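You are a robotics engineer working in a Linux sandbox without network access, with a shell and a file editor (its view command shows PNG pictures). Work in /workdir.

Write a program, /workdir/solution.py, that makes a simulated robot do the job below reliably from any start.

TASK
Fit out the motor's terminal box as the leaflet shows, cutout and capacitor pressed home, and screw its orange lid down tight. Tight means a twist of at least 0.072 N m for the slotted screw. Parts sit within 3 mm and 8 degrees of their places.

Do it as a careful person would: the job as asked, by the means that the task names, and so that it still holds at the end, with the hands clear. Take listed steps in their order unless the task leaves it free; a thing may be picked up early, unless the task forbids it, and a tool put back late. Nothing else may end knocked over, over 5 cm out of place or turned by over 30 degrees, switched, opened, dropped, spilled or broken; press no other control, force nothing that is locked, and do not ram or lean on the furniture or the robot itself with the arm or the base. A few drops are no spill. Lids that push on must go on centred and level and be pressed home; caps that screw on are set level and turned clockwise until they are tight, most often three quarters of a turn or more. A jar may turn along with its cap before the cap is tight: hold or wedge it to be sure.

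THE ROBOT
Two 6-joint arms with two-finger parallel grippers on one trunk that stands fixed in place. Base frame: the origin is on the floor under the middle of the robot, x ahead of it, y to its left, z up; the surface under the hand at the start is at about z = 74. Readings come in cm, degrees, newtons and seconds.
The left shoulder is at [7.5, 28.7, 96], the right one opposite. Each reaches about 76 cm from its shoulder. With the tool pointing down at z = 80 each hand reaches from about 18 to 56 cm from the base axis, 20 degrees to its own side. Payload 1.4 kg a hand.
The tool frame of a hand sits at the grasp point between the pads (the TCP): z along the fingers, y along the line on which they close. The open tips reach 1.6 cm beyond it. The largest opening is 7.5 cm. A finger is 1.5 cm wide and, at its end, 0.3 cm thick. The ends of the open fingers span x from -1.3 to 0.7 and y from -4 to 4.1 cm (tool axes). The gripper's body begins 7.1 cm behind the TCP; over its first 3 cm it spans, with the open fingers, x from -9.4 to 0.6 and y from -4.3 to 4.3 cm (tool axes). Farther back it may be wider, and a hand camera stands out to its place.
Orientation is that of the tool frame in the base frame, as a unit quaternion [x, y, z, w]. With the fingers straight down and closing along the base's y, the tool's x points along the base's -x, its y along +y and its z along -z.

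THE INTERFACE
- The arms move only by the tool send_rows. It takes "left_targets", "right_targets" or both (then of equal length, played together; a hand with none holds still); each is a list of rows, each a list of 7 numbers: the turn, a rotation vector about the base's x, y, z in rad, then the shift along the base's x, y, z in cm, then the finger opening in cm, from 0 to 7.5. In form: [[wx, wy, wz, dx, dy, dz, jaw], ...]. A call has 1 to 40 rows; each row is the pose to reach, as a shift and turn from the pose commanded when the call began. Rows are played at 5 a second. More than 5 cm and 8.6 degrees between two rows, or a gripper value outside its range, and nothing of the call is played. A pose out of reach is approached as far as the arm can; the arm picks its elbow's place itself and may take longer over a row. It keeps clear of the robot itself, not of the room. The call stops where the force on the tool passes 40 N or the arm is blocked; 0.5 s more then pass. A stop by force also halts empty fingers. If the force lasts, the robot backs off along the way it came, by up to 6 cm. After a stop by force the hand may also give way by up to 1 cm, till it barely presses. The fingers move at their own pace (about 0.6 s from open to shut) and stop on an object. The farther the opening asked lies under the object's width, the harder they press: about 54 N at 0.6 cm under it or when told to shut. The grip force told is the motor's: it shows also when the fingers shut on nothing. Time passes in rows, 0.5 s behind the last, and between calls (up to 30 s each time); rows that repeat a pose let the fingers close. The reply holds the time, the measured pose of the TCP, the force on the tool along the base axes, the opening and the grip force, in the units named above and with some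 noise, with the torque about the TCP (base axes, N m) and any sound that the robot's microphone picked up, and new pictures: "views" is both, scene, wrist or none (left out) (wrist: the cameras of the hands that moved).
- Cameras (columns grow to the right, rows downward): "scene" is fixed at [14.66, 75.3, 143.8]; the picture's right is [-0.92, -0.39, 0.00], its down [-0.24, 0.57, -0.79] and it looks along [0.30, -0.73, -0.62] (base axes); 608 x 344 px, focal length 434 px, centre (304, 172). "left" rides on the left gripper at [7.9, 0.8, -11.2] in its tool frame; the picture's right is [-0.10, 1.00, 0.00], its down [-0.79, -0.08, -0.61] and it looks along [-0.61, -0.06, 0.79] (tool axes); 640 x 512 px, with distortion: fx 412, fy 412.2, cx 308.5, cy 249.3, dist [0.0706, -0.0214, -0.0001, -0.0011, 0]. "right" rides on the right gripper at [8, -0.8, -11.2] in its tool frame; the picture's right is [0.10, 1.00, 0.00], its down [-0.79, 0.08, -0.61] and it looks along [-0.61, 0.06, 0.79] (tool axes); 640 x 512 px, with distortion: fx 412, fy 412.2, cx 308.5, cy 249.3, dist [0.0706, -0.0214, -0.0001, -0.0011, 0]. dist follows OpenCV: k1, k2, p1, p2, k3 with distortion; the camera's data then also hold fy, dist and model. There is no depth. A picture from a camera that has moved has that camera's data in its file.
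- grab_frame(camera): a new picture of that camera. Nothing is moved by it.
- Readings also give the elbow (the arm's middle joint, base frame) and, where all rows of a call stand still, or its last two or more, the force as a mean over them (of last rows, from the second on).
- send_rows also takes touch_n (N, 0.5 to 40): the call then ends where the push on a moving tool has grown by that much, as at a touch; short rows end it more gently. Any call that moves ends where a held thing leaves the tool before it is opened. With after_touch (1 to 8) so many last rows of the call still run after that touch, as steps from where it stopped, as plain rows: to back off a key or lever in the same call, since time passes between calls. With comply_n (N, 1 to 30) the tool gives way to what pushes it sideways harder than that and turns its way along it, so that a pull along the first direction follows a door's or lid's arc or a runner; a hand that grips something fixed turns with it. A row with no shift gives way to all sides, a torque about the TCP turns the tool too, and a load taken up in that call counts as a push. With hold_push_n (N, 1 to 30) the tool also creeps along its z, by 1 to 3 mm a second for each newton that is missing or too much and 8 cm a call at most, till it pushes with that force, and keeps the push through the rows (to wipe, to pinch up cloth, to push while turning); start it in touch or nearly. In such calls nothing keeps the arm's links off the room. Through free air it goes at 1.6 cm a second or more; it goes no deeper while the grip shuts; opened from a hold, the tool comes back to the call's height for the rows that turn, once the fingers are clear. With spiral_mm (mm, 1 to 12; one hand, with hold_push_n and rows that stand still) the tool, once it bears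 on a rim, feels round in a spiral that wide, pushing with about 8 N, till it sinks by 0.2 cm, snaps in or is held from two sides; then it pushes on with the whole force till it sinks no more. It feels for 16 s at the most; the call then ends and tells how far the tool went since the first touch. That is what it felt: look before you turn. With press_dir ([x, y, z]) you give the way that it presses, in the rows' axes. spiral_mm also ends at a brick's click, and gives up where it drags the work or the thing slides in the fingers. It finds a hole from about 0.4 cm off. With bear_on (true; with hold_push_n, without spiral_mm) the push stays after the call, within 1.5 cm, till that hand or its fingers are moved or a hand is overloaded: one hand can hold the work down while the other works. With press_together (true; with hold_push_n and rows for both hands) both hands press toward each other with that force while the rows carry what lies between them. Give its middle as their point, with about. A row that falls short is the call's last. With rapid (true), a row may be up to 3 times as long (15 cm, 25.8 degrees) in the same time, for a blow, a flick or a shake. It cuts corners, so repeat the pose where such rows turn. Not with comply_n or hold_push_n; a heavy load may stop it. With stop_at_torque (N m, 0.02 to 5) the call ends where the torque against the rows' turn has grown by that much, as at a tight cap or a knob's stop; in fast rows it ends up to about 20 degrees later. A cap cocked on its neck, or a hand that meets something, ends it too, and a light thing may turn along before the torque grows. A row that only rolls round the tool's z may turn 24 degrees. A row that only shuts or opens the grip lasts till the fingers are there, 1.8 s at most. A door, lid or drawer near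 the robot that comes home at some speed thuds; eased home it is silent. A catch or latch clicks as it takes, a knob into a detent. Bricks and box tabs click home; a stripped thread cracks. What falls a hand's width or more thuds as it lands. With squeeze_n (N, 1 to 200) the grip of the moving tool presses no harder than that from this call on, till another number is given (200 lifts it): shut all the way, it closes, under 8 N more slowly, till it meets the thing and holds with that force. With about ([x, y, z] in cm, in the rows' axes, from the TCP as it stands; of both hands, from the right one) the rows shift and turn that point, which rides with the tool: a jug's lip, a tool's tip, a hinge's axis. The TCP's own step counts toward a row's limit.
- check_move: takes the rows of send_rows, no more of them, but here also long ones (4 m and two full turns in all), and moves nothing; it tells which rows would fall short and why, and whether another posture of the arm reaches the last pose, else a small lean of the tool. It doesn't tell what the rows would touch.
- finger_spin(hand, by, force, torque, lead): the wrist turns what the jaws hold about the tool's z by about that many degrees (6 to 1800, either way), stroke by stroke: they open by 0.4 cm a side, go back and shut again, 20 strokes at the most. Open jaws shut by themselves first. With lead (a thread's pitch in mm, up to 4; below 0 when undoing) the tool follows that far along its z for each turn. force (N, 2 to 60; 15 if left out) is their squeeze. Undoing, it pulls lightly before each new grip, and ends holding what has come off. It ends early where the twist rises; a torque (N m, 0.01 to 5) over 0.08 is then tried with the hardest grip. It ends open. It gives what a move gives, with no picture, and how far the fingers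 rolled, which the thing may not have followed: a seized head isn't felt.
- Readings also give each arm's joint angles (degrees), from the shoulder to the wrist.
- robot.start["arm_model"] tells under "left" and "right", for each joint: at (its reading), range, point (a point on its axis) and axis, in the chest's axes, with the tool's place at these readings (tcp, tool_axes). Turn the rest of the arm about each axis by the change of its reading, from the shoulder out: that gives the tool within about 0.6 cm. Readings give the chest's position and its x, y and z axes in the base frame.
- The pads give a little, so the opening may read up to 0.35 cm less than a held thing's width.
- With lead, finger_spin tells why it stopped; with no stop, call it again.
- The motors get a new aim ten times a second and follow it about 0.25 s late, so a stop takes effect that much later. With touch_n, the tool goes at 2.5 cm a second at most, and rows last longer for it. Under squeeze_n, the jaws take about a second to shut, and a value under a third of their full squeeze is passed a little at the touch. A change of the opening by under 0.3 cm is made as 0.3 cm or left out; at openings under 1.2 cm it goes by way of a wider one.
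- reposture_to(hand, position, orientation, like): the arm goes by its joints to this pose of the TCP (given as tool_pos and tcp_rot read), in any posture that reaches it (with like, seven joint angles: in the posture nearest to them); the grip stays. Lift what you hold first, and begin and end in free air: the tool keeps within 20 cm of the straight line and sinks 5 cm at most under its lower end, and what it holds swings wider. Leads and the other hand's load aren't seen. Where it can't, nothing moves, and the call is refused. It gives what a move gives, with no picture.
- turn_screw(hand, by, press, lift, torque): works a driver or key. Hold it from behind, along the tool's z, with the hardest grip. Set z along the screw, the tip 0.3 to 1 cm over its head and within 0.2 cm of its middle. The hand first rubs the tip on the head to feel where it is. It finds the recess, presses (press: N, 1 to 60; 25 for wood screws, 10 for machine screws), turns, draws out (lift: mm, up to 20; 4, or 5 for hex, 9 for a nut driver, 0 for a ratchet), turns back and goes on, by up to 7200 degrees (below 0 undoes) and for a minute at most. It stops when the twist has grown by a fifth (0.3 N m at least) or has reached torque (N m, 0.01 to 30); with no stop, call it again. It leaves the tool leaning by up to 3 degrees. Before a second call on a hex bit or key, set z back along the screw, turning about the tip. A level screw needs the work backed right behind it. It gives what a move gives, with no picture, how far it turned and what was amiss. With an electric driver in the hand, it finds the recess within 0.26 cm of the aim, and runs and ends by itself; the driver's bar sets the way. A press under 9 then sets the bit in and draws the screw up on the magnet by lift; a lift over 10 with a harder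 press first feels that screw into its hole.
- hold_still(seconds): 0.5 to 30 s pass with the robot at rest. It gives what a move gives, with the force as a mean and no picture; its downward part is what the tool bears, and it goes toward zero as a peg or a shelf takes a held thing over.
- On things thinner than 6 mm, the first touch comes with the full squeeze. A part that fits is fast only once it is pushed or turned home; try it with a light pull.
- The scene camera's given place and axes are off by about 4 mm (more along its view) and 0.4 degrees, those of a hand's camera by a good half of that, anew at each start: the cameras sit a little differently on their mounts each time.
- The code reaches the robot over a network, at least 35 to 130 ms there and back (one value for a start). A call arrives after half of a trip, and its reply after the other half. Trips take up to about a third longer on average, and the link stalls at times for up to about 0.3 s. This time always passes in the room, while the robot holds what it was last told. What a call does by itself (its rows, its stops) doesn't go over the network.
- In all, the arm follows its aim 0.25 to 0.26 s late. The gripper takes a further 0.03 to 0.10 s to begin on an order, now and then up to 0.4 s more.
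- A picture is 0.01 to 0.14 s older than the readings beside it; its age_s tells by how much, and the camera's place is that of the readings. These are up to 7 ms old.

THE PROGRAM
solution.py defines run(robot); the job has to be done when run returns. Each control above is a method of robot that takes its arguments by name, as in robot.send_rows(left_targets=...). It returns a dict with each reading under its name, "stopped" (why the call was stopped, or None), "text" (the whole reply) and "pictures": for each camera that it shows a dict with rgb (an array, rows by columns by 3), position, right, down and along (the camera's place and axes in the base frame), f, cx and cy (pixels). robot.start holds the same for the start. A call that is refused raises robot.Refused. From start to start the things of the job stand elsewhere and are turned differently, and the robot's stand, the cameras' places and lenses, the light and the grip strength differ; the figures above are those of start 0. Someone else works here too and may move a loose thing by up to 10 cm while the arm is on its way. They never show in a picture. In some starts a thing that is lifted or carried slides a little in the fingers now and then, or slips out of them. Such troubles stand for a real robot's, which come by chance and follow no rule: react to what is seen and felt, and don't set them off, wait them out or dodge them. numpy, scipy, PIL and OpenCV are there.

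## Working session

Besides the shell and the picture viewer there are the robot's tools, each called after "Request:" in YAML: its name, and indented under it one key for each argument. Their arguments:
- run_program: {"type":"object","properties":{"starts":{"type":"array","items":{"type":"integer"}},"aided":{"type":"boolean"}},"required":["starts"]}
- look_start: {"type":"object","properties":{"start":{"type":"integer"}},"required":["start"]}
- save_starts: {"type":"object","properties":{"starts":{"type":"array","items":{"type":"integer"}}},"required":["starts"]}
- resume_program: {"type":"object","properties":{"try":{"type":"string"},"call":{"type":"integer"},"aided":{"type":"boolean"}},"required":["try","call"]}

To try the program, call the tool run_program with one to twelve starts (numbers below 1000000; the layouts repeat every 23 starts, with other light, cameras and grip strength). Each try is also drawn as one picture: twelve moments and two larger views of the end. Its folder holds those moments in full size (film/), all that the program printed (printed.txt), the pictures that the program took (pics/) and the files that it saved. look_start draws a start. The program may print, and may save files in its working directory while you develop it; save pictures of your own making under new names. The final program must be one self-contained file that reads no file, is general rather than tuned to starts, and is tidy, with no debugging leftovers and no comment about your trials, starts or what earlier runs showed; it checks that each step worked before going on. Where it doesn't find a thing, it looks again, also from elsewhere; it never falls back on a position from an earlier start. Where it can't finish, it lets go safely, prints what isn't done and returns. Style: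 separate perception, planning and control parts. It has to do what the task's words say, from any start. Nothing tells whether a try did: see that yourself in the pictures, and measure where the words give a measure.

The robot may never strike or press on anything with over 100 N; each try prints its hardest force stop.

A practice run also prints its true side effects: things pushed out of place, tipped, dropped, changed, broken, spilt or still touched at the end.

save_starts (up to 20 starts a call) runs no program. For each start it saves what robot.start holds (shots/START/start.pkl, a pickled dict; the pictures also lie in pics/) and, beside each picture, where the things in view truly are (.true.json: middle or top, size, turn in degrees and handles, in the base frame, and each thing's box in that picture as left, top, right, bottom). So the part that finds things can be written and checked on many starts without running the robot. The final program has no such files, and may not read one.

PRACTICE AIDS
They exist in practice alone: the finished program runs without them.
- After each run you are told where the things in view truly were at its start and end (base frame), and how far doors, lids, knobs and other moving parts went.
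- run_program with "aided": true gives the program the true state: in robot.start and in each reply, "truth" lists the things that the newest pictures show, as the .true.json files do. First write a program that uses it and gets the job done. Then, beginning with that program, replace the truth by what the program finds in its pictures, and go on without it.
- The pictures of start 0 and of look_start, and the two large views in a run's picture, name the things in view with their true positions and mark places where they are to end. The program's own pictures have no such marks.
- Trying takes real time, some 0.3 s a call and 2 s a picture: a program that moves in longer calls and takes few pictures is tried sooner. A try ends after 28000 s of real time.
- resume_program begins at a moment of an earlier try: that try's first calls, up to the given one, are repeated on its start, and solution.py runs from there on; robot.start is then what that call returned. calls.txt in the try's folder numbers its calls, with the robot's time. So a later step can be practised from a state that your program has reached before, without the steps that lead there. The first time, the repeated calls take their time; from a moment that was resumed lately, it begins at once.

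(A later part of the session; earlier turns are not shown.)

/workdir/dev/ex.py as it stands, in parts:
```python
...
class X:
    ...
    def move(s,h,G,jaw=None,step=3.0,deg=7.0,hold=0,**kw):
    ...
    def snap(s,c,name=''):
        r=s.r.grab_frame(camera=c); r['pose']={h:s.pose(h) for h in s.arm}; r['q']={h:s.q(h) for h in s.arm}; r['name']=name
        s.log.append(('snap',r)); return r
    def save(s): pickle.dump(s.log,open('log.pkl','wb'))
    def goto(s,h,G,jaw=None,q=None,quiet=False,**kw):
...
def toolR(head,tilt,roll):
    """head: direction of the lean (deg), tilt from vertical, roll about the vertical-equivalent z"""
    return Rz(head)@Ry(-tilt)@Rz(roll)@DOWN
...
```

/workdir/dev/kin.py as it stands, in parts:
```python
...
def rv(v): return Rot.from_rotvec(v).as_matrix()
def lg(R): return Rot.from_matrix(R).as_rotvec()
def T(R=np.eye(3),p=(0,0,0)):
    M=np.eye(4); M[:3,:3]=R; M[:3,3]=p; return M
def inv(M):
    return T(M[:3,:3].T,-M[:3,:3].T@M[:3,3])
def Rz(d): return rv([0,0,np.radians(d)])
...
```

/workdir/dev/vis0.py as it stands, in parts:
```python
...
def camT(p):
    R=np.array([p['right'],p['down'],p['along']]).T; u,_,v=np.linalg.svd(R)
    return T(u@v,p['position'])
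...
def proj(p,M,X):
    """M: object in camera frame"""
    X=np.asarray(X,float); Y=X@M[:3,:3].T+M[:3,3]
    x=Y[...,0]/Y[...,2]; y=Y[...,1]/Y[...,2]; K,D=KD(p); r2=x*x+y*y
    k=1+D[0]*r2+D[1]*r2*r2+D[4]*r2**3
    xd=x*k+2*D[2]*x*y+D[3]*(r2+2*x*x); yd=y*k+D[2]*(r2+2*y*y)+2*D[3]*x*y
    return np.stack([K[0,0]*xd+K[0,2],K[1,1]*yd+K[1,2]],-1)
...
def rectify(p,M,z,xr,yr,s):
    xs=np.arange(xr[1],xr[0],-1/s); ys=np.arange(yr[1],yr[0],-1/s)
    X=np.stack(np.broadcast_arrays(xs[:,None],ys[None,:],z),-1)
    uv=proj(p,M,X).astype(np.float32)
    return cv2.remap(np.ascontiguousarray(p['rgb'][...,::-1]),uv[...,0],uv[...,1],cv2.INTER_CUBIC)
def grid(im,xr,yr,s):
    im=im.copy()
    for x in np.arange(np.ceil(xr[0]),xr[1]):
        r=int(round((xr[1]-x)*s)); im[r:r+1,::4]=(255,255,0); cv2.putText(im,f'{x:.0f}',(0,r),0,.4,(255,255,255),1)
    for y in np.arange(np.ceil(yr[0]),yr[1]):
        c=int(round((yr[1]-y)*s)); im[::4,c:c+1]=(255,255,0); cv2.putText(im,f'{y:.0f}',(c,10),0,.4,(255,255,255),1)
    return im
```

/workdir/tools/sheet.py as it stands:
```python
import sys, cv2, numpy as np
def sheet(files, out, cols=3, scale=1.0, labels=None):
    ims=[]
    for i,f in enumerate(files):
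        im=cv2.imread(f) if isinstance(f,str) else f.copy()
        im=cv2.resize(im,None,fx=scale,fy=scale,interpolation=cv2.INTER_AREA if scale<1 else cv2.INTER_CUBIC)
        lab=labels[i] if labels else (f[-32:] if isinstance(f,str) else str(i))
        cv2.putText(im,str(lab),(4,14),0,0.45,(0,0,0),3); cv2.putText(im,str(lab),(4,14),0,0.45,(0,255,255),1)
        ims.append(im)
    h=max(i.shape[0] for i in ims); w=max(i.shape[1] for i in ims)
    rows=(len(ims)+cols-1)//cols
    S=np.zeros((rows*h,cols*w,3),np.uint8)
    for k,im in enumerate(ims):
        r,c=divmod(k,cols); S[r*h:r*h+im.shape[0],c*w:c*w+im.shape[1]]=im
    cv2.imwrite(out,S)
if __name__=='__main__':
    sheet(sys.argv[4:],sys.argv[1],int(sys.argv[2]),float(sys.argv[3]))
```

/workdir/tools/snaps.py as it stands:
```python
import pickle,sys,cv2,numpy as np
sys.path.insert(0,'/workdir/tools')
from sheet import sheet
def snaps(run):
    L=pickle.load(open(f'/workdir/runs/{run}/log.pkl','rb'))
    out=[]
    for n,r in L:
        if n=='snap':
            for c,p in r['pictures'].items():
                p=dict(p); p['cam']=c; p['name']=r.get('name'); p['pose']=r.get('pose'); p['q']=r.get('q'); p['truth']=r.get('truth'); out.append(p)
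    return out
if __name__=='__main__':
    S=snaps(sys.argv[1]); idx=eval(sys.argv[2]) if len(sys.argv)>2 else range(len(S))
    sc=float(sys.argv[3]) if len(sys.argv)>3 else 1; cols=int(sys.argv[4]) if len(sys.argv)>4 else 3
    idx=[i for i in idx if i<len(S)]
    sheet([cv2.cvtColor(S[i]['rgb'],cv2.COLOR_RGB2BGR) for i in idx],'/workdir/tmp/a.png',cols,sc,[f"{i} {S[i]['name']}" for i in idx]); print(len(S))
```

View /workdir/tmp/a.png

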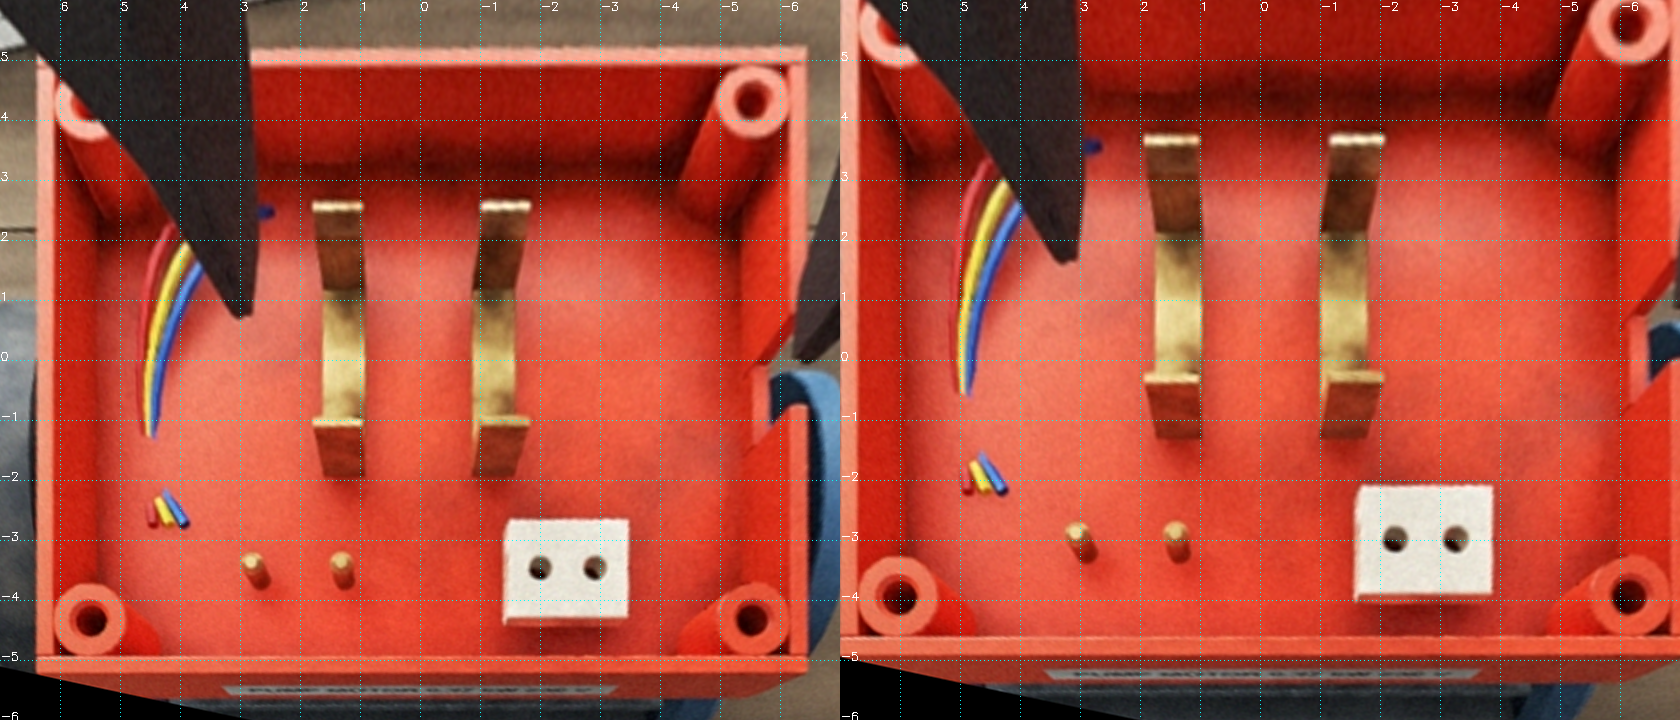

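```bash
cd /workdir; cat > dev/edge.py <<'E'
import numpy as np, cv2
from vis0 import *
from scipy.spatial import ConvexHull
from scipy.optimize import least_squares
def seg(a,b,n):
    a=np.array(a,float);b=np.array(b,float); t=(np.arange(n)+.5)/n
    d=(b-a)/np.linalg.norm(b-a)
    return np.c_[a+t[:,None]*(b-a),np.tile(d,(n,1))]
def rect(cx,cy,hx,hy,z,nx,ny):
    c=[(cx-hx,cy-hy,z),(cx+hx,cy-hy,z),(cx+hx,cy+hy,z),(cx-hx,cy+hy,z)]
    return np.vstack([seg(c[i],c[(i+1)%4],(nx,ny)[i%2]) for i in range(4)])
def circ(cx,cy,z,r,n):
    a=np.arange(n)*2*np.pi/n
    return np.c_[cx+r*np.cos(a),cy+r*np.sin(a),np.full(n,z),-np.sin(a),np.cos(a),np.zeros(n)]
def boxpts(x0,x1,y0,y1,z0,z1): return np.array([(x,y,z) for x in(x0,x1) for y in(y0,y1) for z in(z0,z1)],float)
def hull(P):
    e=ConvexHull(P).equations; return np.unique(np.round(e,6),axis=0)
def hidden(X,eye,solids,eps=0.03):
    d=eye-X; L=np.linalg.norm(d,axis=1); d=d/L[:,None]; out=np.zeros(len(X),bool)
    for e in solids:
        num=-(X@e[:,:3].T+e[:,3]+eps); den=d@e[:,:3].T
        with np.errstate(divide='ignore',invalid='ignore'): t=num/den
        t0=np.where(den<0,t,-np.inf).max(1); t1=np.where(den>=0,t,np.inf).min(1)
        out|=(np.maximum(t0,0)<np.minimum(t1,L))
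    return out
def prep(p):
    if 'img' not in p: p['img']=cv2.GaussianBlur(p['rgb'].astype(np.float32),(0,0),0.7)
    return p['img']
def search(p,uv,n,R):
    img=prep(p); s=np.arange(-R-1,R+1.01,.5)
    P=(uv[:,None]+s[None,:,None]*n[:,None]).astype(np.float32); t=(n[:,::-1]*[1,-1]).astype(np.float32)[:,None]
    V=sum(cv2.remap(img,(P+k*t)[...,0],(P+k*t)[...,1],cv2.INTER_LINEAR,borderMode=cv2.BORDER_REPLICATE) for k in(-1,0,1))/3
    g=np.linalg.norm(V[:,2:]-V[:,:-2],axis=2); s=s[1:-1]
    pk=(g[:,1:-1]>=g[:,:-2])&(g[:,1:-1]>g[:,2:])
    sc=np.where(pk,np.minimum(g[:,1:-1],40)*np.exp(-.5*(s[1:-1]/(R*.7))**2),0)
    k=sc.argmax(1)+1; i=np.arange(len(k)); a,b,c=g[i,k-1],g[i,k],g[i,k+1]
    off=s[k]+.5*np.clip(.5*(a-c)/np.minimum(a-2*b+c,-1e-6),-1,1)
    return off,np.where(sc.max(1)>0,b,0)
def match(p,M,E,solids,R,mask=None,gmin=6):
    uv=proj(p,M,E[:,:3]); t=proj(p,M,E[:,:3]+.01*E[:,3:])-uv; t/=np.linalg.norm(t,axis=1)[:,None]+1e-12
    n=t[:,::-1]*[-1,1]; H,W=p['rgb'].shape[:2]
    ok=(uv[:,0]>3)&(uv[:,0]<W-4)&(uv[:,1]>3)&(uv[:,1]<H-4)&~hidden(E[:,:3],inv(M)[:3,3],solids)
    if mask is not None:
        ii=np.clip(uv.round().astype(int),0,[W-1,H-1]); ok&=~mask[ii[:,1],ii[:,0]]
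    idx=np.nonzero(ok)[0]
    if not len(idx): return idx,uv[idx],n[idx]
    off,g=search(p,uv[idx],n[idx],R); k=g>gmin; idx=idx[k]
    return idx,uv[idx]+off[k,None]*n[idx],n[idx]
def dT(x): return T(rv(x[:3]),x[3:6])
def fit(p,M,E,solids,Rs=(12,8,5,3,2),mask=None):
    for R in Rs:
        idx,uv,n=match(p,M,E,solids,R,mask)
        f=lambda x:((proj(p,M@dT(x),E[idx,:3])-uv)*n).sum(1)
        r=least_squares(f,np.zeros(6),loss='cauchy',f_scale=R/4); M=M@dT(r.x)
    return M,np.median(np.abs(r.fun)),len(idx)
def draw(p,M,E,solids=(),sc=2,im=None,col=(0,255,0)):
    if im is None: im=cv2.resize(np.ascontiguousarray(p['rgb'][...,::-1]),None,fx=sc,fy=sc,interpolation=cv2.INTER_CUBIC)
    X=E[:,:3]; X=X[~hidden(X,inv(M)[:3,3],solids)]
    for u in (proj(p,M,X)+.5)*sc-.5:
        if np.abs(u).max()<1e4: cv2.circle(im,tuple(int(v) for v in (u*16).round()),12,col,-1,cv2.LINE_AA,4)
    return im
E
cat > dev/fitbox.py <<'E'
import sys; sys.path[:0]=['dev','tools']
from edge import *
from snaps import snaps
import pickle
np.set_printoptions(precision=2,suppress=True,linewidth=160)
S=snaps('005_start2')[:17]
P0=dict(a=5.2,t=.28,hx=4.3,hy=5.5,br=.58,hr=.27,bz=0,sx=-3,sy=-2.7,sa=.9,sb=1.1,sz=-1.6,sd=.5,sr=.2,nw=.75,nz=-1.4,nx=0,c0=-.6,c1=2.6,cz=-2,cy=1.4,cw=.4,H=2.4,l0=-.85,l1=2.85,lz=-.2)
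def model(P):
    g=type('g',(),P); b=6.4
    E=[seg((-g.a,-b,0),(-g.a,b,0),30),seg((g.a,-b,0),(g.a,b,0),30),seg((-g.a,b,0),(g.a,b,0),24),seg((-g.a,-b,0),(-1,-b,0),10),seg((1,-b,0),(g.a,-b,0),10)]
    a2,b2=g.a-g.t,b-g.t
    E+=[seg((-a2,-5,0),(-a2,5,0),24),seg((a2,-5,0),(a2,5,0),24),seg((-3.8,b2,0),(3.8,b2,0),18),seg((-3.8,-b2,0),(-1,-b2,0),7),seg((1,-b2,0),(3.8,-b2,0),7)]
    for i in(-1,1):
        for j in(-1,1): E+=[circ(i*g.hx,j*g.hy,g.bz,g.br,14),circ(i*g.hx,j*g.hy,g.bz,g.hr,10)]
        E+=[circ(g.sx,g.sy+i*g.sd,g.sz,g.sr,8)]
        E+=[seg((g.nx+i*g.nw,-b,0),(g.nx+i*g.nw,-b,g.nz),5),seg((g.nx+i*g.nw,-b,0),(g.nx+i*g.nw,-b2,0),2)]
        for j in(-1,1): E+=[seg((g.c0+.2,i*g.cy+j*g.cw,g.cz),(g.c1-.2,i*g.cy+j*g.cw,g.cz),8)]
        E+=[seg((x,i*g.cy-.35,g.lz),(x,i*g.cy+.35,g.lz),3) for x in(g.l0,g.l1)]
    E+=[seg((-.6,-b,g.nz),(.6,-b,g.nz),5),rect(g.sx,g.sy,g.sa,g.sb,g.sz,7,8),rect(0,0,g.a,b,-g.H,10,12)]
    sol=[boxpts(-g.a,-a2,-b,b,-g.H,0),boxpts(a2,g.a,-b,b,-g.H,0),boxpts(-g.a,g.a,b2,b,-g.H,0),boxpts(-g.a,-g.nw,-b,-b2,-g.H,0),boxpts(g.nw,g.a,-b,-b2,-g.H,0),boxpts(-g.a,g.a,-b,b,-g.H,-2.2)]
    return np.vstack(E),sol
E,sol=model(P0); sol=[hull(s) for s in sol]
g=np.median([cv2.cvtColor(s['rgb'],cv2.COLOR_RGB2GRAY) for s in S],0)
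mask=np.zeros((512,640),np.uint8)
cv2.fillPoly(mask,[np.array([(198,202),(216,202),(222,450),(322,450),(322,395),(425,385),(412,182),(432,182),(500,280),(640,370),(640,512),(0,512),(0,400),(130,280)])],1); mask=mask>0
W0=T(Rz(45),[28.57,50.59,88.67])
Ms=[]
def sil(p,M):
    hsv=p['rgb'].astype(float); red=((hsv[...,0]>1.5*hsv[...,1])&(hsv[...,0]>110)).astype(np.float32)
    return red
for k,p in enumerate(S):
    M0=inv(camT(p))@W0; best=None
    for dx in(-1.5,0,1.5):
      for dy in(-1.5,0,1.5):
        M,e,n=fit(p,M0@T(p=[dx,dy,0]),E,sol,(24,16,12,8,5,3,2),mask)
        sc=n/(e+.3)
        if best is None or sc>best[0]: best=(sc,M,e,n)
    _,M,e,n=best; Ms.append(M); W=camT(p)@M
    print(k,p['name'],round(e,2),n,W[:3,3],np.degrees(lg(W[:3,:3]@Rz(-45))))
pickle.dump(Ms,open('tmp/Ms.pkl','wb'))
E
time python3 dev/fitbox.py
```

```text
0 box 0 0 0.25 353 [28.56 50.57 88.71] [ 1.82 -0.22  0.66]
1 box 0 0 0.18 197 [28.48 50.63 88.66] [ 1.98 -0.23  0.89]
2 box 0 0 0.16 125 [28.56 50.55 88.53] [ 2.54 -0.54  0.89]
3 box -20 0 0.26 308 [28.39 50.43 88.59] [1.93 0.19 0.27]
4 box -25 0 0.3 277 [28.31 50.46 88.62] [1.78 0.11 0.28]
5 box 0 45 0.26 359 [28.34 50.75 88.71] [ 1.98 -0.11  0.87]
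6 box 0 90 0.4 244 [28.41 50.5  88.84] [3.04 0.87 0.64]
7 box 0 90 0.25 162 [28.17 50.74 88.65] [2.12 0.01 0.68]
8 box 0 110 0.27 185 [28.13 50.65 88.69] [2.04 0.09 0.52]
9 box 20 110 0.26 199 [28.11 50.81 88.89] [ 1.91 -0.05  0.92]
10 box 0 0 0.2 371 [28.57 50.65 88.72] [ 1.81 -0.22  0.61]
11 box 0 -45 0.29 292 [28.72 50.5  88.85] [ 1.54 -0.03  0.67]
12 box 0 -90 0.36 238 [28.75 50.37 88.86] [ 1.81 -0.36  0.51]
13 box 0 -90 0.49 203 [28.74 50.21 88.81] [ 1.13 -0.96  0.76]
14 box 0 -110 0.45 185 [28.73 50.14 88.8 ] [ 0.65 -1.08  0.57]
15 box 20 -110 0.32 177 [28.77 50.1  89.01] [ 0.58 -1.32  0.9 ]
16 box 0 0 0.19 364 [28.52 50.76 88.74] [ 1.71 -0.24  0.95]
real	0m12.017s
user	0m11.973s
sys	0m0.188s
```

```bash
cd /workdir; cat >> dev/edge.py <<'E'
def bundle(S,Ms,model,P,free,masks,Rs=(5,4,3,2,2),posefree=None):
    P=dict(P); Ms=list(Ms)
    for R in Rs:
        E,sol=model(P); sol=[hull(s) for s in sol]
        C=[match(p,M,E,sol,R,m) for p,M,m in zip(S,Ms,masks)]
        def f(x):
            E=model({**P,**dict(zip(free,x))})[0]; y=x[len(free):].reshape(-1,6)
            return np.concatenate([((proj(p,M@dT(d),E[i,:3])-uv)*n).sum(1) for p,M,d,(i,uv,n) in zip(S,Ms,y,C)])
        r=least_squares(f,np.r_[[P[k] for k in free],np.zeros(6*len(S))],loss='cauchy',f_scale=R/5,max_nfev=12)
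        P.update(zip(free,r.x)); Ms=[M@dT(d) for M,d in zip(Ms,r.x[len(free):].reshape(-1,6))]
    print({k:round(float(v),3) for k,v in P.items()},np.median(np.abs(r.fun)))
    return P,Ms
E
python3 - <<'E'
src=open('dev/fitbox.py').read().split('for k,p in enumerate(S)')[0]
exec(src)
Ms=pickle.load(open('tmp/Ms.pkl','rb'))
use=[0,1,3,4,5,7,8,9,10,11,12,16]
S=[S[i] for i in use]; Ms=[Ms[i] for i in use]
P,Ms=bundle(S,Ms,model,P0,list(P0),[mask]*len(S),Rs=(8,6,5,4,3,2,2))
E,sol=model(P); sol=[hull(s) for s in sol]
cv2.imwrite('tmp/a.png',np.vstack([draw(S[k],Ms[k],E,sol,2.5)[:780,250:1500] for k in (4,10)]))
pickle.dump((use,Ms,P),open('tmp/Ms2.pkl','wb'))
E
```

```text
{'a': 5.198, 't': 0.286, 'hx': 4.308, 'hy': 5.503, 'br': 0.603, 'hr': 0.258, 'bz': -0.047, 'sx': -3.005, 'sy': -2.704, 'sa': 0.898, 'sb': 1.11, 'sz': -1.51, 'sd': 0.501, 'sr': 0.198, 'nw': 0.748, 'nz': -1.57, 'nx': -0.003, 'c0': 3.003, 'c1': -11.929, 'cz': -1.902, 'cy': 1.401, 'cw': 0.398, 'H': 2.677, 'l0': -1.077, 'l1': 2.649, 'lz': -0.022} 0.14717935678355482
```

View /workdir/tmp/a.png

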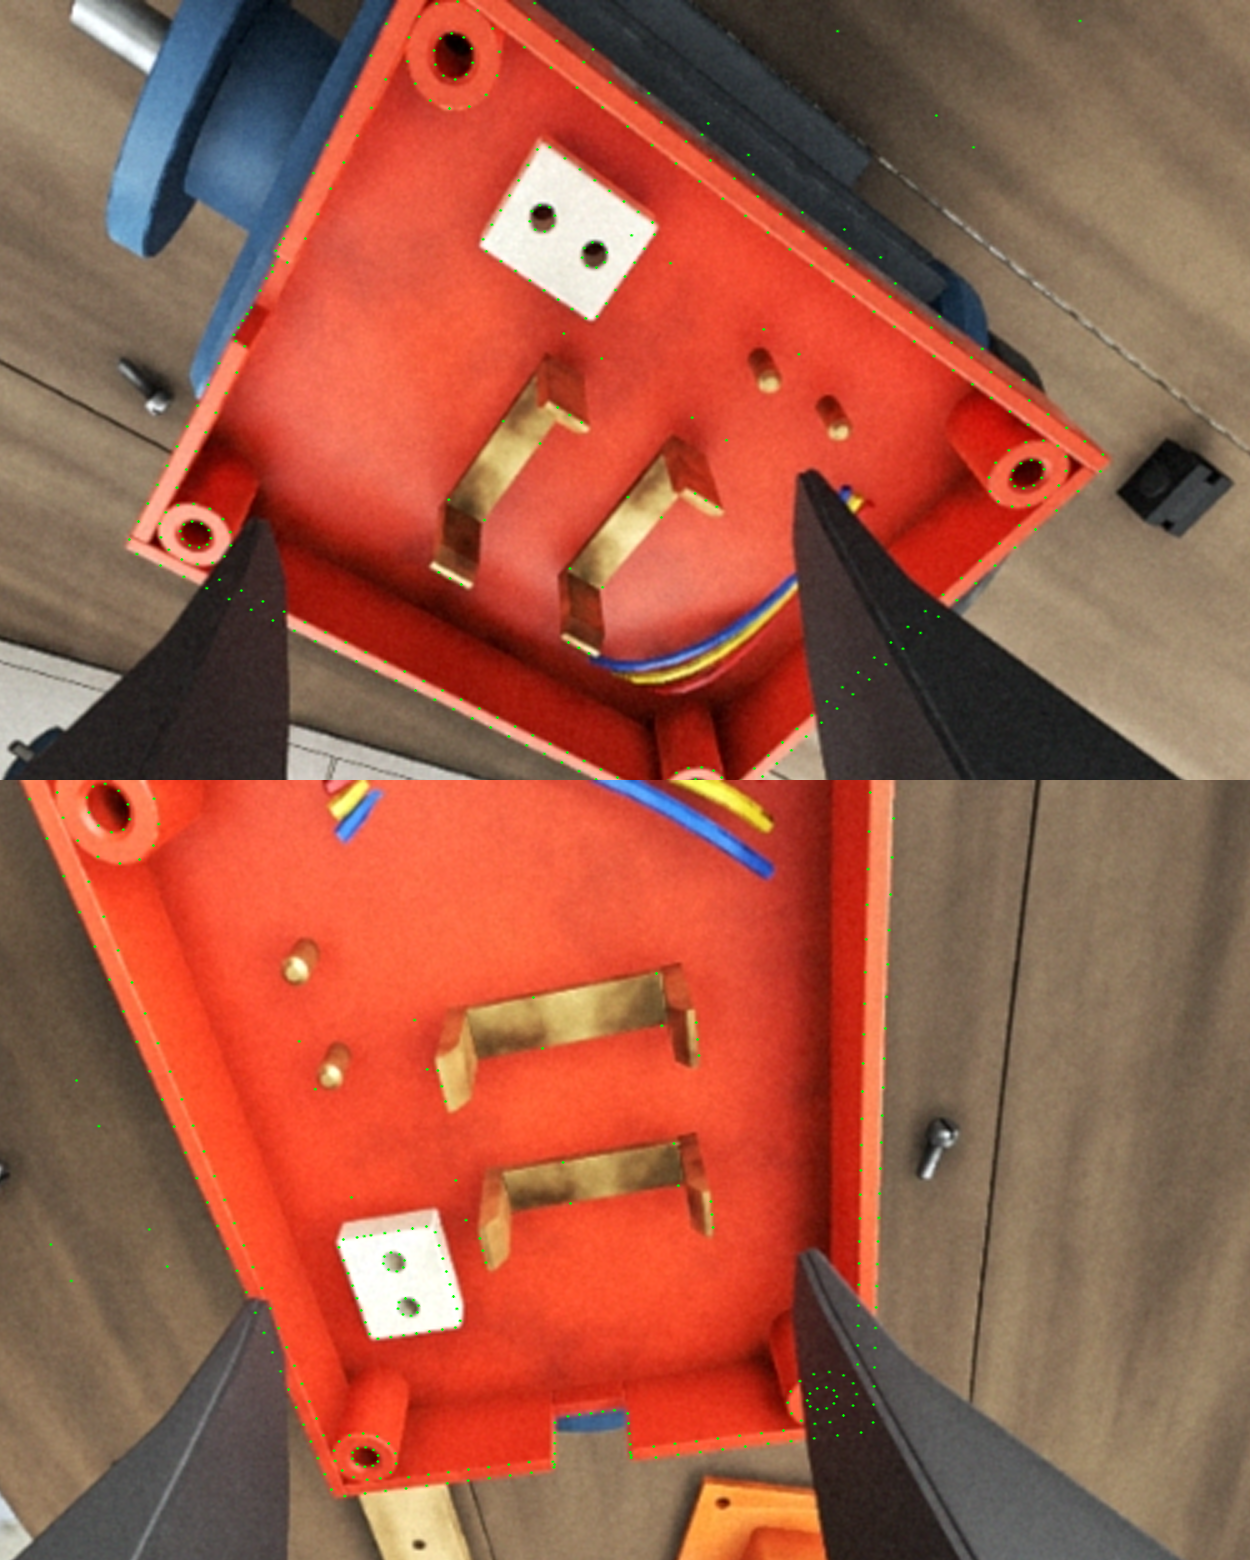

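```bash
cd /workdir; cat > solution.py <<'E'
import sys,os
sys.path.insert(0,'/workdir/dev')
def run(robot):
    from ex import X,T,Ry,Rz,Rx,DOWN,np,toolR,solve,truth,note
    x=X(robot)
    h='left'
    x.goto(h,T(toolR(0,80,0),[45,20,115]))
    for j in (7.5,5,2.5,1,0):
        x.move(h,x.cmd[h],jaw=j,hold=5); x.snap(h,f'open {x.last["left_opening"]}')
    x.move(h,x.cmd[h],jaw=2,hold=4)
    x.goto('right',T(toolR(90,40,0),[32,-18,101]))
    for roll in (0,45,90,-45,-90):
        x.goto(h,T(toolR(0,0,roll-30),[33,8,99])); x.snap('right',f'other {roll}')
    x.goto(h,T(toolR(-60,60,0),[36,2,99])); x.snap('right',f'front')
    x.goto(h,T(toolR(0,0,0),[30,25,100]))
    x.goto('right',T(toolR(0,0,0),[30,-25,100]))
    # stiffness
    x.goto(h,T(toolR(0,0,0),[35,21,78]),jaw=0)
    r=x.move(h,T(DOWN,[35,21,73]),step=.3,touch_n=2); print(r['text'])
    P=x.cmd[h].copy()
    for d in (0,.25,.5,1,1.5,2,1,0,-.5,-1):
        x.move(h,T(P[:3,:3],P[:3,3]-[0,0,d]),hold=3)
    x.goto(h,T(toolR(0,0,0),[35,21,80]))
    for d in (.05,.1,.15,.2,.25,.3,.4,.5,.6,.5,.4,.3,.2,.1,0):
        x.move(h,T(DOWN,[35+d,21,80]),hold=1)
    r=robot.hold_still(seconds=5); print(r['left_tool_pos'])
    # push the motor
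    x.goto(h,T(toolR(0,0,0),[36,6,100]))
    x.goto(h,T(toolR(-27,10,0),[46,9.5,91]))
    x.snap(h,'box')
    x.save()
E
```

```text
(no output)
```

Request:
run_program:
  starts: [0]

```text
start 0: the program ran to its end; ended at 83 s after 58 calls; force stops 0; side effects: none; picture: runs/007_start0/film.png
truly, at the start (base frame, cm): terminal block middle [41.1, 12.1, 74.7], turned 88.0 degrees; cable grommet middle [29.9, 19.4, 74.9], turned -162.0 degrees; hooded box lid middle [60.3, -17.2, 75.7], turned 174.0 degrees; thermal cutout middle [40.2, 34.3, 74.8], turned -170.0 degrees; run capacitor middle [31.5, 6.4, 75.5], turned 4.0 degrees; slotted screw middle [30.9, 28.5, 74.4], turned 167.0 degrees; slotted screw middle [38.1, -1.2, 74.4], turned -68.0 degrees; slotted screw middle [32.9, -10.1, 74.3], turned 148.0 degrees; slotted screw middle [37.0, -14.5, 74.3], turned 166.0 degrees; open pump motor middle [50.5, 9.1, 81.3], turned -90.0 degrees; blue wound pole middle [40.1, -35.0, 76.8], turned 0.0 degrees; blue wound pole middle [47.1, -35.0, 76.8], turned 0.0 degrees; cross screwdriver middle [57.7, -35.5, 84.8], turned -107.0 degrees; yellow wound pole middle [40.1, -42.0, 76.8], turned 0.0 degrees; yellow wound pole middle [47.1, -42.0, 76.8], turned 0.0 degrees; flat screwdriver middle [60.0, 33.2, 85.3], turned -86.0 degrees
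truly, at the end (base frame, cm): terminal block middle [41.1, 12.1, 74.7], turned 88.0 degrees; cable grommet middle [29.9, 19.4, 74.9], turned -162.0 degrees; hooded box lid middle [60.3, -17.2, 75.7], turned 174.0 degrees; thermal cutout middle [40.2, 34.3, 74.8], turned -170.0 degrees; run capacitor middle [31.5, 6.4, 75.5], turned 4.0 degrees; slotted screw middle [30.9, 28.5, 74.4], turned 167.0 degrees; slotted screw middle [38.1, -1.2, 74.4], turned -68.0 degrees; slotted screw middle [32.9, -10.1, 74.3], turned 148.0 degrees; slotted screw middle [37.0, -14.5, 74.3], turned 166.0 degrees; open pump motor middle [50.6, 8.9, 81.3], turned -90.0 degrees; blue wound pole middle [40.1, -35.0, 76.8], turned 0.0 degrees; flat screwdriver middle [60.0, 33.2, 85.3], turned -86.0 degrees; blue wound pole middle [47.1, -35.0, 76.8], turned 0.0 degrees; yellow wound pole middle [40.1, -42.0, 76.8], turned 0.0 degrees; cross screwdriver middle [57.7, -35.5, 84.8], turned -107.0 degrees; yellow wound pole middle [47.1, -42.0, 76.8], turned 0.0 degrees
-0.03  0.31] [-0.11 -0.46 -0.11] F [-0.3, -1.0, 0.2] open 0.0 None
left move t 54.3 to [34.95 21.   76.99] err [-0.18  0.07 -0.14] [0.11 0.23 0.11] F [0.1, -0.4, -1.1] open 0.0 None
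left move t 55.7 to [34.95 21.   77.99] err [-0.08  0.05 -0.06] [-0.    0.11  0.11] F [0.1, 0.0, -0.3] open 0.0 None
left move t 57.1 to [34.95 21.   78.49] err [-0.11  0.05 -0.12] [ 0.11  0.23 -0.  ] F [-0.5, 0.2, -1.1] open 0.0 None
left move t 58.5 to [34.95 21.   78.99] err [-0.03  0.01 -0.13] [ 0.11  0.23 -0.  ] F [0.0, -0.5, -1.0] open 0.0 None
left goto t 59.5 to [35. 21. 80.] err [-0.07  0.03 -0.18] [0.23 0.23 0.11] F [-0.1, -0.1, -1.3] None 
left move t 60.5 to [35.05 21.   80.  ] err [-0.11  0.05 -0.2 ] [0.23 0.23 0.11] F [0.1, 0.1, -1.4] open 0.0 None
left move t 61.6 to [35.1 21.  80. ] err [-0.16  0.04 -0.19] [0.23 0.23 0.11] F [0.0, -1.3, -0.4] open 0.0 None
left move t 62.6 to [35.15 21.   80.  ] err [-0.08  0.02 -0.11] [0.11 0.11 0.11] F [-0.2, -0.2, -0.1] open 0.0 None
left move t 63.6 to [35.2 21.  80. ] err [ 0.    0.06 -0.03] [0.11 0.   0.11] F [-0.7, -0.4, -0.8] open 0.0 None
left move t 64.6 to [35.25 21.   80.  ] err [-0.05  0.06 -0.03] [0.11 0.   0.11] F [-0.1, -0.7, 0.1] open 0.0 None
left move t 65.6 to [35.3 21.  80. ] err [-0.03  0.    0.02] [ 0.11 -0.11  0.11] F [-0.8, -0.2, 1.2] open 0.0 None
left move t 66.7 to [35.4 21.  80. ] err [0.11 0.   0.14] [ 0.   -0.23 -0.11] F [-0.5, 0.4, 0.2] open 0.0 None
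left move t 67.7 to [35.5 21.  80. ] err [ 0.01 -0.01  0.12] [ 0.   -0.23 -0.11] F [-1.4, -0.7, -0.5] open 0.0 None
left move t 68.7 to [35.6 21.  80. ] err [ 0.07 -0.02  0.11] [ 0.   -0.23 -0.23] F [-0.6, -0.3, 0.3] open 0.0 None
left move t 69.7 to [35.5 21.  80. ] err [ 0.13 -0.01  0.1 ] [ 0.   -0.23 -0.23] F [-0.1, -0.4, -1.0] open 0.0 None
left move t 70.9 to [35.4 21.  80. ] err [ 0.03  0.   -0.02] [ 0.11  0.11 -0.23] F [0.3, 0.1, -0.1] open 0.0 None
left move t 71.9 to [35.3 21.  80. ] err [ 0.   0.  -0.1] [ 0.11  0.23 -0.34] F [0.7, -0.3, 0.8] open 0.0 None
left move t 72.9 to [35.2 21.  80. ] err [ 0.05  0.03 -0.12] [ 0.23  0.23 -0.23] F [0.8, -0.3, 0.6] open 0.0 None
left move t 73.9 to [35.1 21.  80. ] err [ 0.03  0.03 -0.04] [ 0.23  0.23 -0.34] F [0.0, 0.5, -0.3] open 0.0 None
left move t 75.0 to [35. 21. 80.] err [ 0.02  0.1  -0.09] [ 0.23  0.34 -0.23] F [1.2, 0.2, 0.0] open 0.0 None
[35.01, 21.1, 79.92]
unreachable [ 36.   6. 100.]
left goto t 82.5 to [46.   9.5 91. ] err [ 0.08  0.43 -0.02] [ 0.58 -0.04  0.48] F [-4.1, 2.1, -1.1] None
```

```bash
cd /workdir; grep -v "^left_\|^right_\|^chest" runs/007_start0/printed.txt | head -36 | cut -c1-220; python3 tools/snaps.py 007_start0 "[0,2,4,5,6,7,8,9,10]"
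```

```text
left goto t 3.0 to [ 45.  20. 115.] err [-0.06 -0.2  -0.03] [-0.03  0.39 -0.32] F [0.5, -1.3, -0.8] None 
left move t 4.8 to [ 45.  20. 115.] err [-0.06 -0.21 -0.05] [-0.1   0.39 -0.24] F [0.4, -1.7, 0.2] open 7.51 None
left move t 7.1 to [ 45.  20. 115.] err [-0.01 -0.14 -0.05] [-0.07  0.23  0.09] F [0.6, 0.3, 0.1] open 5.0 None
left move t 9.2 to [ 45.  20. 115.] err [-0.04 -0.12 -0.13] [-0.   0.3  0. ] F [-0.2, -0.4, -0.4] open 2.51 None
left move t 11.3 to [ 45.  20. 115.] err [-0.04 -0.1  -0.16] [-0.    0.39  0.  ] F [-0.5, -0.6, -1.1] open 1.0 None
left move t 13.5 to [ 45.  20. 115.] err [-0.03 -0.13 -0.08] [ 0.16  0.14 -0.01] F [0.9, 0.4, -0.2] open 0.0 None
left move t 15.4 to [ 45.  20. 115.] err [ 0.02 -0.13 -0.07] [-0.09  0.14 -0.07] F [0.9, -0.2, 0.6] open 2.0 None
right goto t 19.0 to [ 32. -18. 101.] err [ 0.04  0.07 -0.06] [-0.21  0.1  -0.05] F [3.4, -0.4, 1.8] None 
left goto t 21.9 to [33.  8. 99.] err [-0.06  0.14  0.14] [ 0.03  0.11 -0.13] F [-2.1, 3.4, -1.4] None 
left goto t 23.9 to [33.  8. 99.] err [-0.05 -0.05 -0.15] [ 0.2   0.26 -0.3 ] F [-1.9, 2.3, -0.5] None 
left goto t 25.8 to [33.  8. 99.] err [-0.01 -0.04 -0.15] [-0.02  0.26  0.  ] F [-3.2, 1.6, -2.7] None 
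left goto t 30.0 to [33.  8. 99.] err [0.03 0.12 0.08] [-0.14 -0.18  0.27] F [-1.2, 1.1, -2.1] None 
left goto t 31.9 to [33.  8. 99.] err [ 0.06 -0.05 -0.12] [0.24 0.27 0.26] F [1.3, -1.6, 1.0] None 
left goto t 35.1 to [36.  2. 99.] err [-0.07 -0.08 -0.1 ] [ 0.48  0.02 -0.03] F [-0.4, -0.3, -0.4] None 
left goto t 38.1 to [ 30.  25. 100.] err [-0.03 -0.12 -0.02] [ 0.    0.23 -0.23] F [-2.9, -0.4, -1.2] None 
right goto t 41.3 to [ 30. -25. 100.] err [ 0.02  0.07 -0.04] [ 0.34 -0.23  0.34] F [-1.6, -0.7, -1.3] None 
left goto t 43.4 to [35. 21. 78.] err [ 0.02 -0.01  0.14] [-0.11  0.    0.34] F [0.0, -0.1, 1.2] None 
left move t 44.4 to [35. 21. 73.] err [-0.05  0.    4.99] [-0.11  0.11  0.34] F [-0.1, -0.1, 0.2] open 0.0 stopped in row 2 (left hand): the force on the tool changed by as much as was asked; the commanded pose now lies 
time: 44.4
left joints allow a turn about the tool's z of: [140.0, -100.0]
stopped in row 2 (left hand): the force on the tool changed by as much as was asked; the commanded pose now lies on the row's line, as far along as the tool got
left move t 45.8 to [34.95 21.   77.99] err [-0.01  0.02  0.  ] [0.   0.   0.11] F [1.7, 1.3, 0.1] open 0.0 None
left move t 47.2 to [34.95 21.   77.74] err [ 0.05 -0.01  0.18] [ 0.   -0.23  0.  ] F [0.2, 0.9, -0.6] open 0.0 None
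left move t 48.6 to [34.95 21.   77.49] err [ 0.14 -0.01  0.31] [-0.11 -0.34  0.  ] F [0.1, 0.2, -0.1] open 0.0 None
left move t 50.1 to [34.95 21.   76.99] err [ 0.12 -0.01  0.21] [-0.11 -0.34  0.  ] F [-0.3, -0.5, 0.7] open 0.0 None
left move t 51.5 to [34.95 21.   76.49] err [ 0.11 -0.03  0.29] [-0.11 -0.46 -0.11] F [-0.8, 0.5, 0.8] open 0.0 None
left move t 52.9 to [34.95 21.   75.99] err [ 0.13 -0.03  0.31] [-0.11 -0.46 -0.11] F [-0.3, -1.0, 0.2] open 0.0 None
left move t 54.3 to [34.95 21.   76.99] err [-0.18  0.07 -0.14] [0.11 0.23 0.11] F [0.1, -0.4, -1.1] open 0.0 None
left move t 55.7 to [34.95 21.   77.99] err [-0.08  0.05 -0.06] [-0.    0.11  0.11] F [0.1, 0.0, -0.3] open 0.0 None
left move t 57.1 to [34.95 21.   78.49] err [-0.11  0.05 -0.12] [ 0.11  0.23 -0.  ] F [-0.5, 0.2, -1.1] open 0.0 None
left move t 58.5 to [34.95 21.   78.99] err [-0.03  0.01 -0.13] [ 0.11  0.23 -0.  ] F [0.0, -0.5, -1.0] open 0.0 None
left goto t 59.5 to [35. 21. 80.] err [-0.07  0.03 -0.18] [0.23 0.23 0.11] F [-0.1, -0.1, -1.3] None 
left move t 60.5 to [35.05 21.   80.  ] err [-0.11  0.05 -0.2 ] [0.23 0.23 0.11] F [0.1, 0.1, -1.4] open 0.0 None
left move t 61.6 to [35.1 21.  80. ] err [-0.16  0.04 -0.19] [0.23 0.23 0.11] F [0.0, -1.3, -0.4] open 0.0 None
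left move t 62.6 to [35.15 21.   80.  ] err [-0.08  0.02 -0.11] [0.11 0.11 0.11] F [-0.2, -0.2, -0.1] open 0.0 None
left move t 63.6 to [35.2 21.  80. ] err [ 0.    0.06 -0.03] [0.11 0.   0.11] F [-0.7, -0.4, -0.8] open 0.0 None
12
```

View /workdir/tmp/a.png

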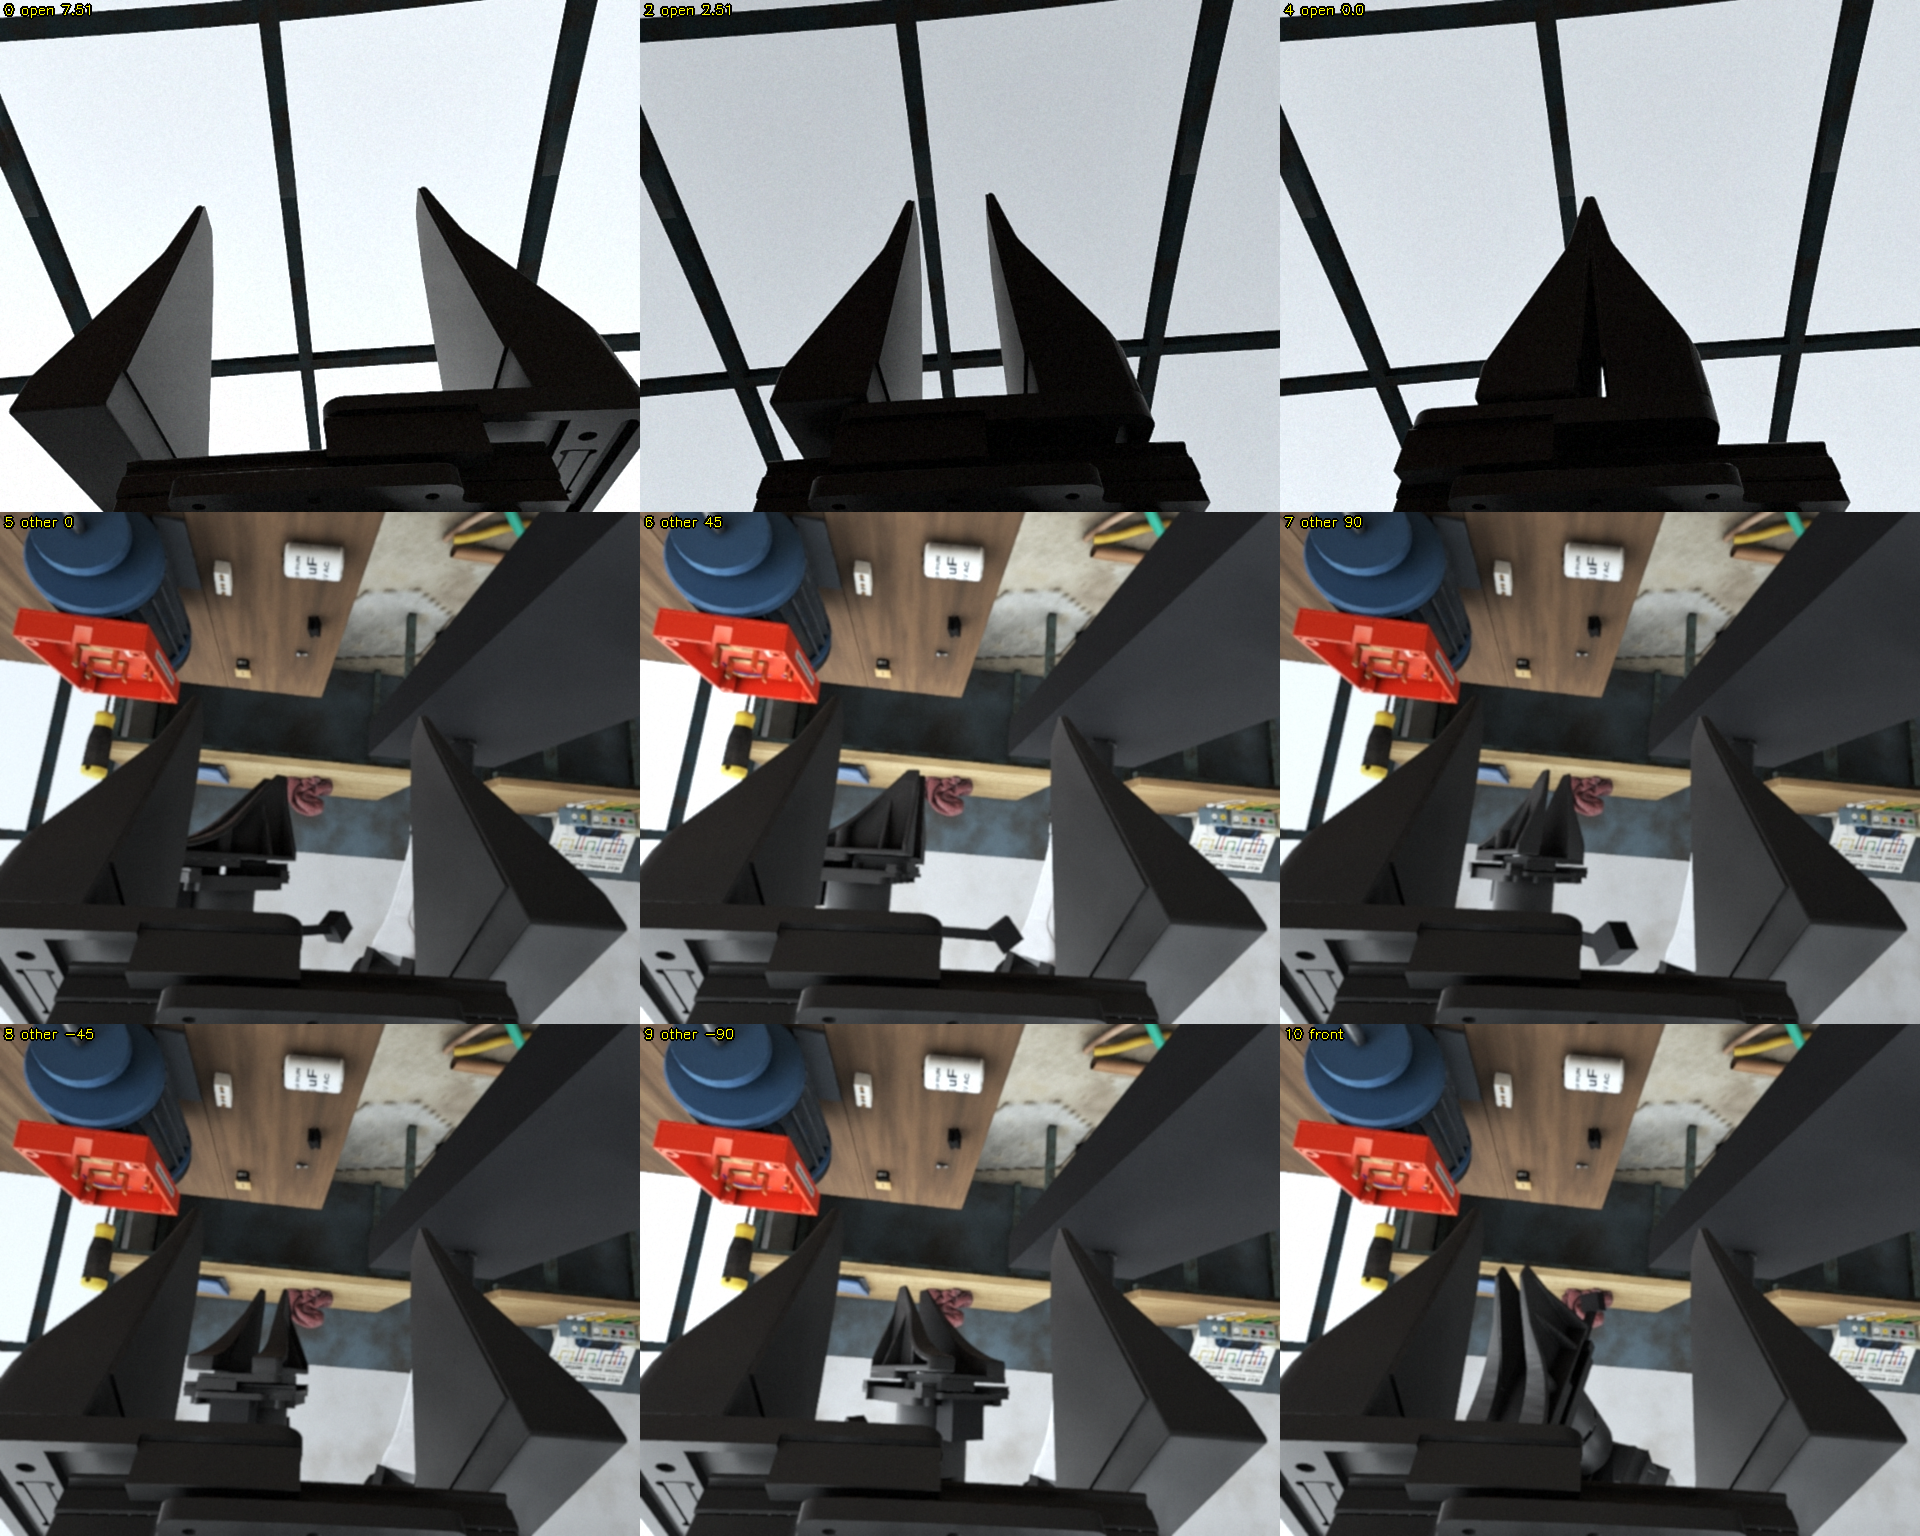

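```bash
cd /workdir; python3 - <<'E'
import sys; sys.path[:0]=['dev','tools']
from edge import *
from snaps import snaps
np.set_printoptions(precision=4,suppress=True,linewidth=160)
S=snaps('007_start0')
for p in S[:5]: print(p['name'],(inv(p['pose']['left'])@camT(p))[:3].ravel())
p=S[5]; print((inv(p['pose']['right'])@camT(p))[:3].ravel())
def plane(p,o,ex,ey,xr,yr,s):
    C=inv(p['pose']['left'])@camT(p)
    P=T(np.array([ex,ey,np.cross(ex,ey)],float).T,o)
    q=dict(p); q['rgb']=(255*(p['rgb']/255.)**.45).astype(np.uint8)
    return grid(rectify(q,inv(C)@P,0,xr,yr,s),xr,yr,s)
s=70
a=plane(S[0],[0,3.755,0],[0,0,1],[1,0,0],(-6,2.5),(-5,1.5),s)
b=plane(S[0],[0,-3.755,0],[0,0,1],[1,0,0],(-6,2.5),(-5,1.5),s)
c=plane(S[2],[0.6,0,0],[0,0,1],[0,1,0],(-6,2.5),(-5,5),s)
cv2.imwrite('tmp/a.png',np.hstack([a,b,c]))
E
```

```text
open 7.51 [ -0.0967  -0.7871  -0.6092   7.925    0.9953  -0.0772  -0.0583   0.8392  -0.0011  -0.612    0.7909 -11.2387]
open 5.0 [ -0.0982  -0.786   -0.6103   7.9368   0.9952  -0.0784  -0.0592   0.8466  -0.0014  -0.6132   0.7899 -11.2177]
open 2.51 [ -0.097   -0.7871  -0.6091   7.8916   0.9953  -0.0779  -0.0577   0.84    -0.002   -0.6119   0.791  -11.2095]
open 1.0 [ -0.0973  -0.7869  -0.6094   7.891    0.9952  -0.0783  -0.0579   0.84    -0.0021  -0.6122   0.7907 -11.2108]
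open 0.0 [ -0.0977  -0.7867  -0.6096   7.9001   0.9952  -0.0777  -0.0592   0.8506  -0.0008  -0.6125   0.7905 -11.2146]
[  0.0988  -0.7869  -0.6092   8.031    0.9951   0.0779   0.0607  -0.7311  -0.0003  -0.6122   0.7907 -11.2645]
```

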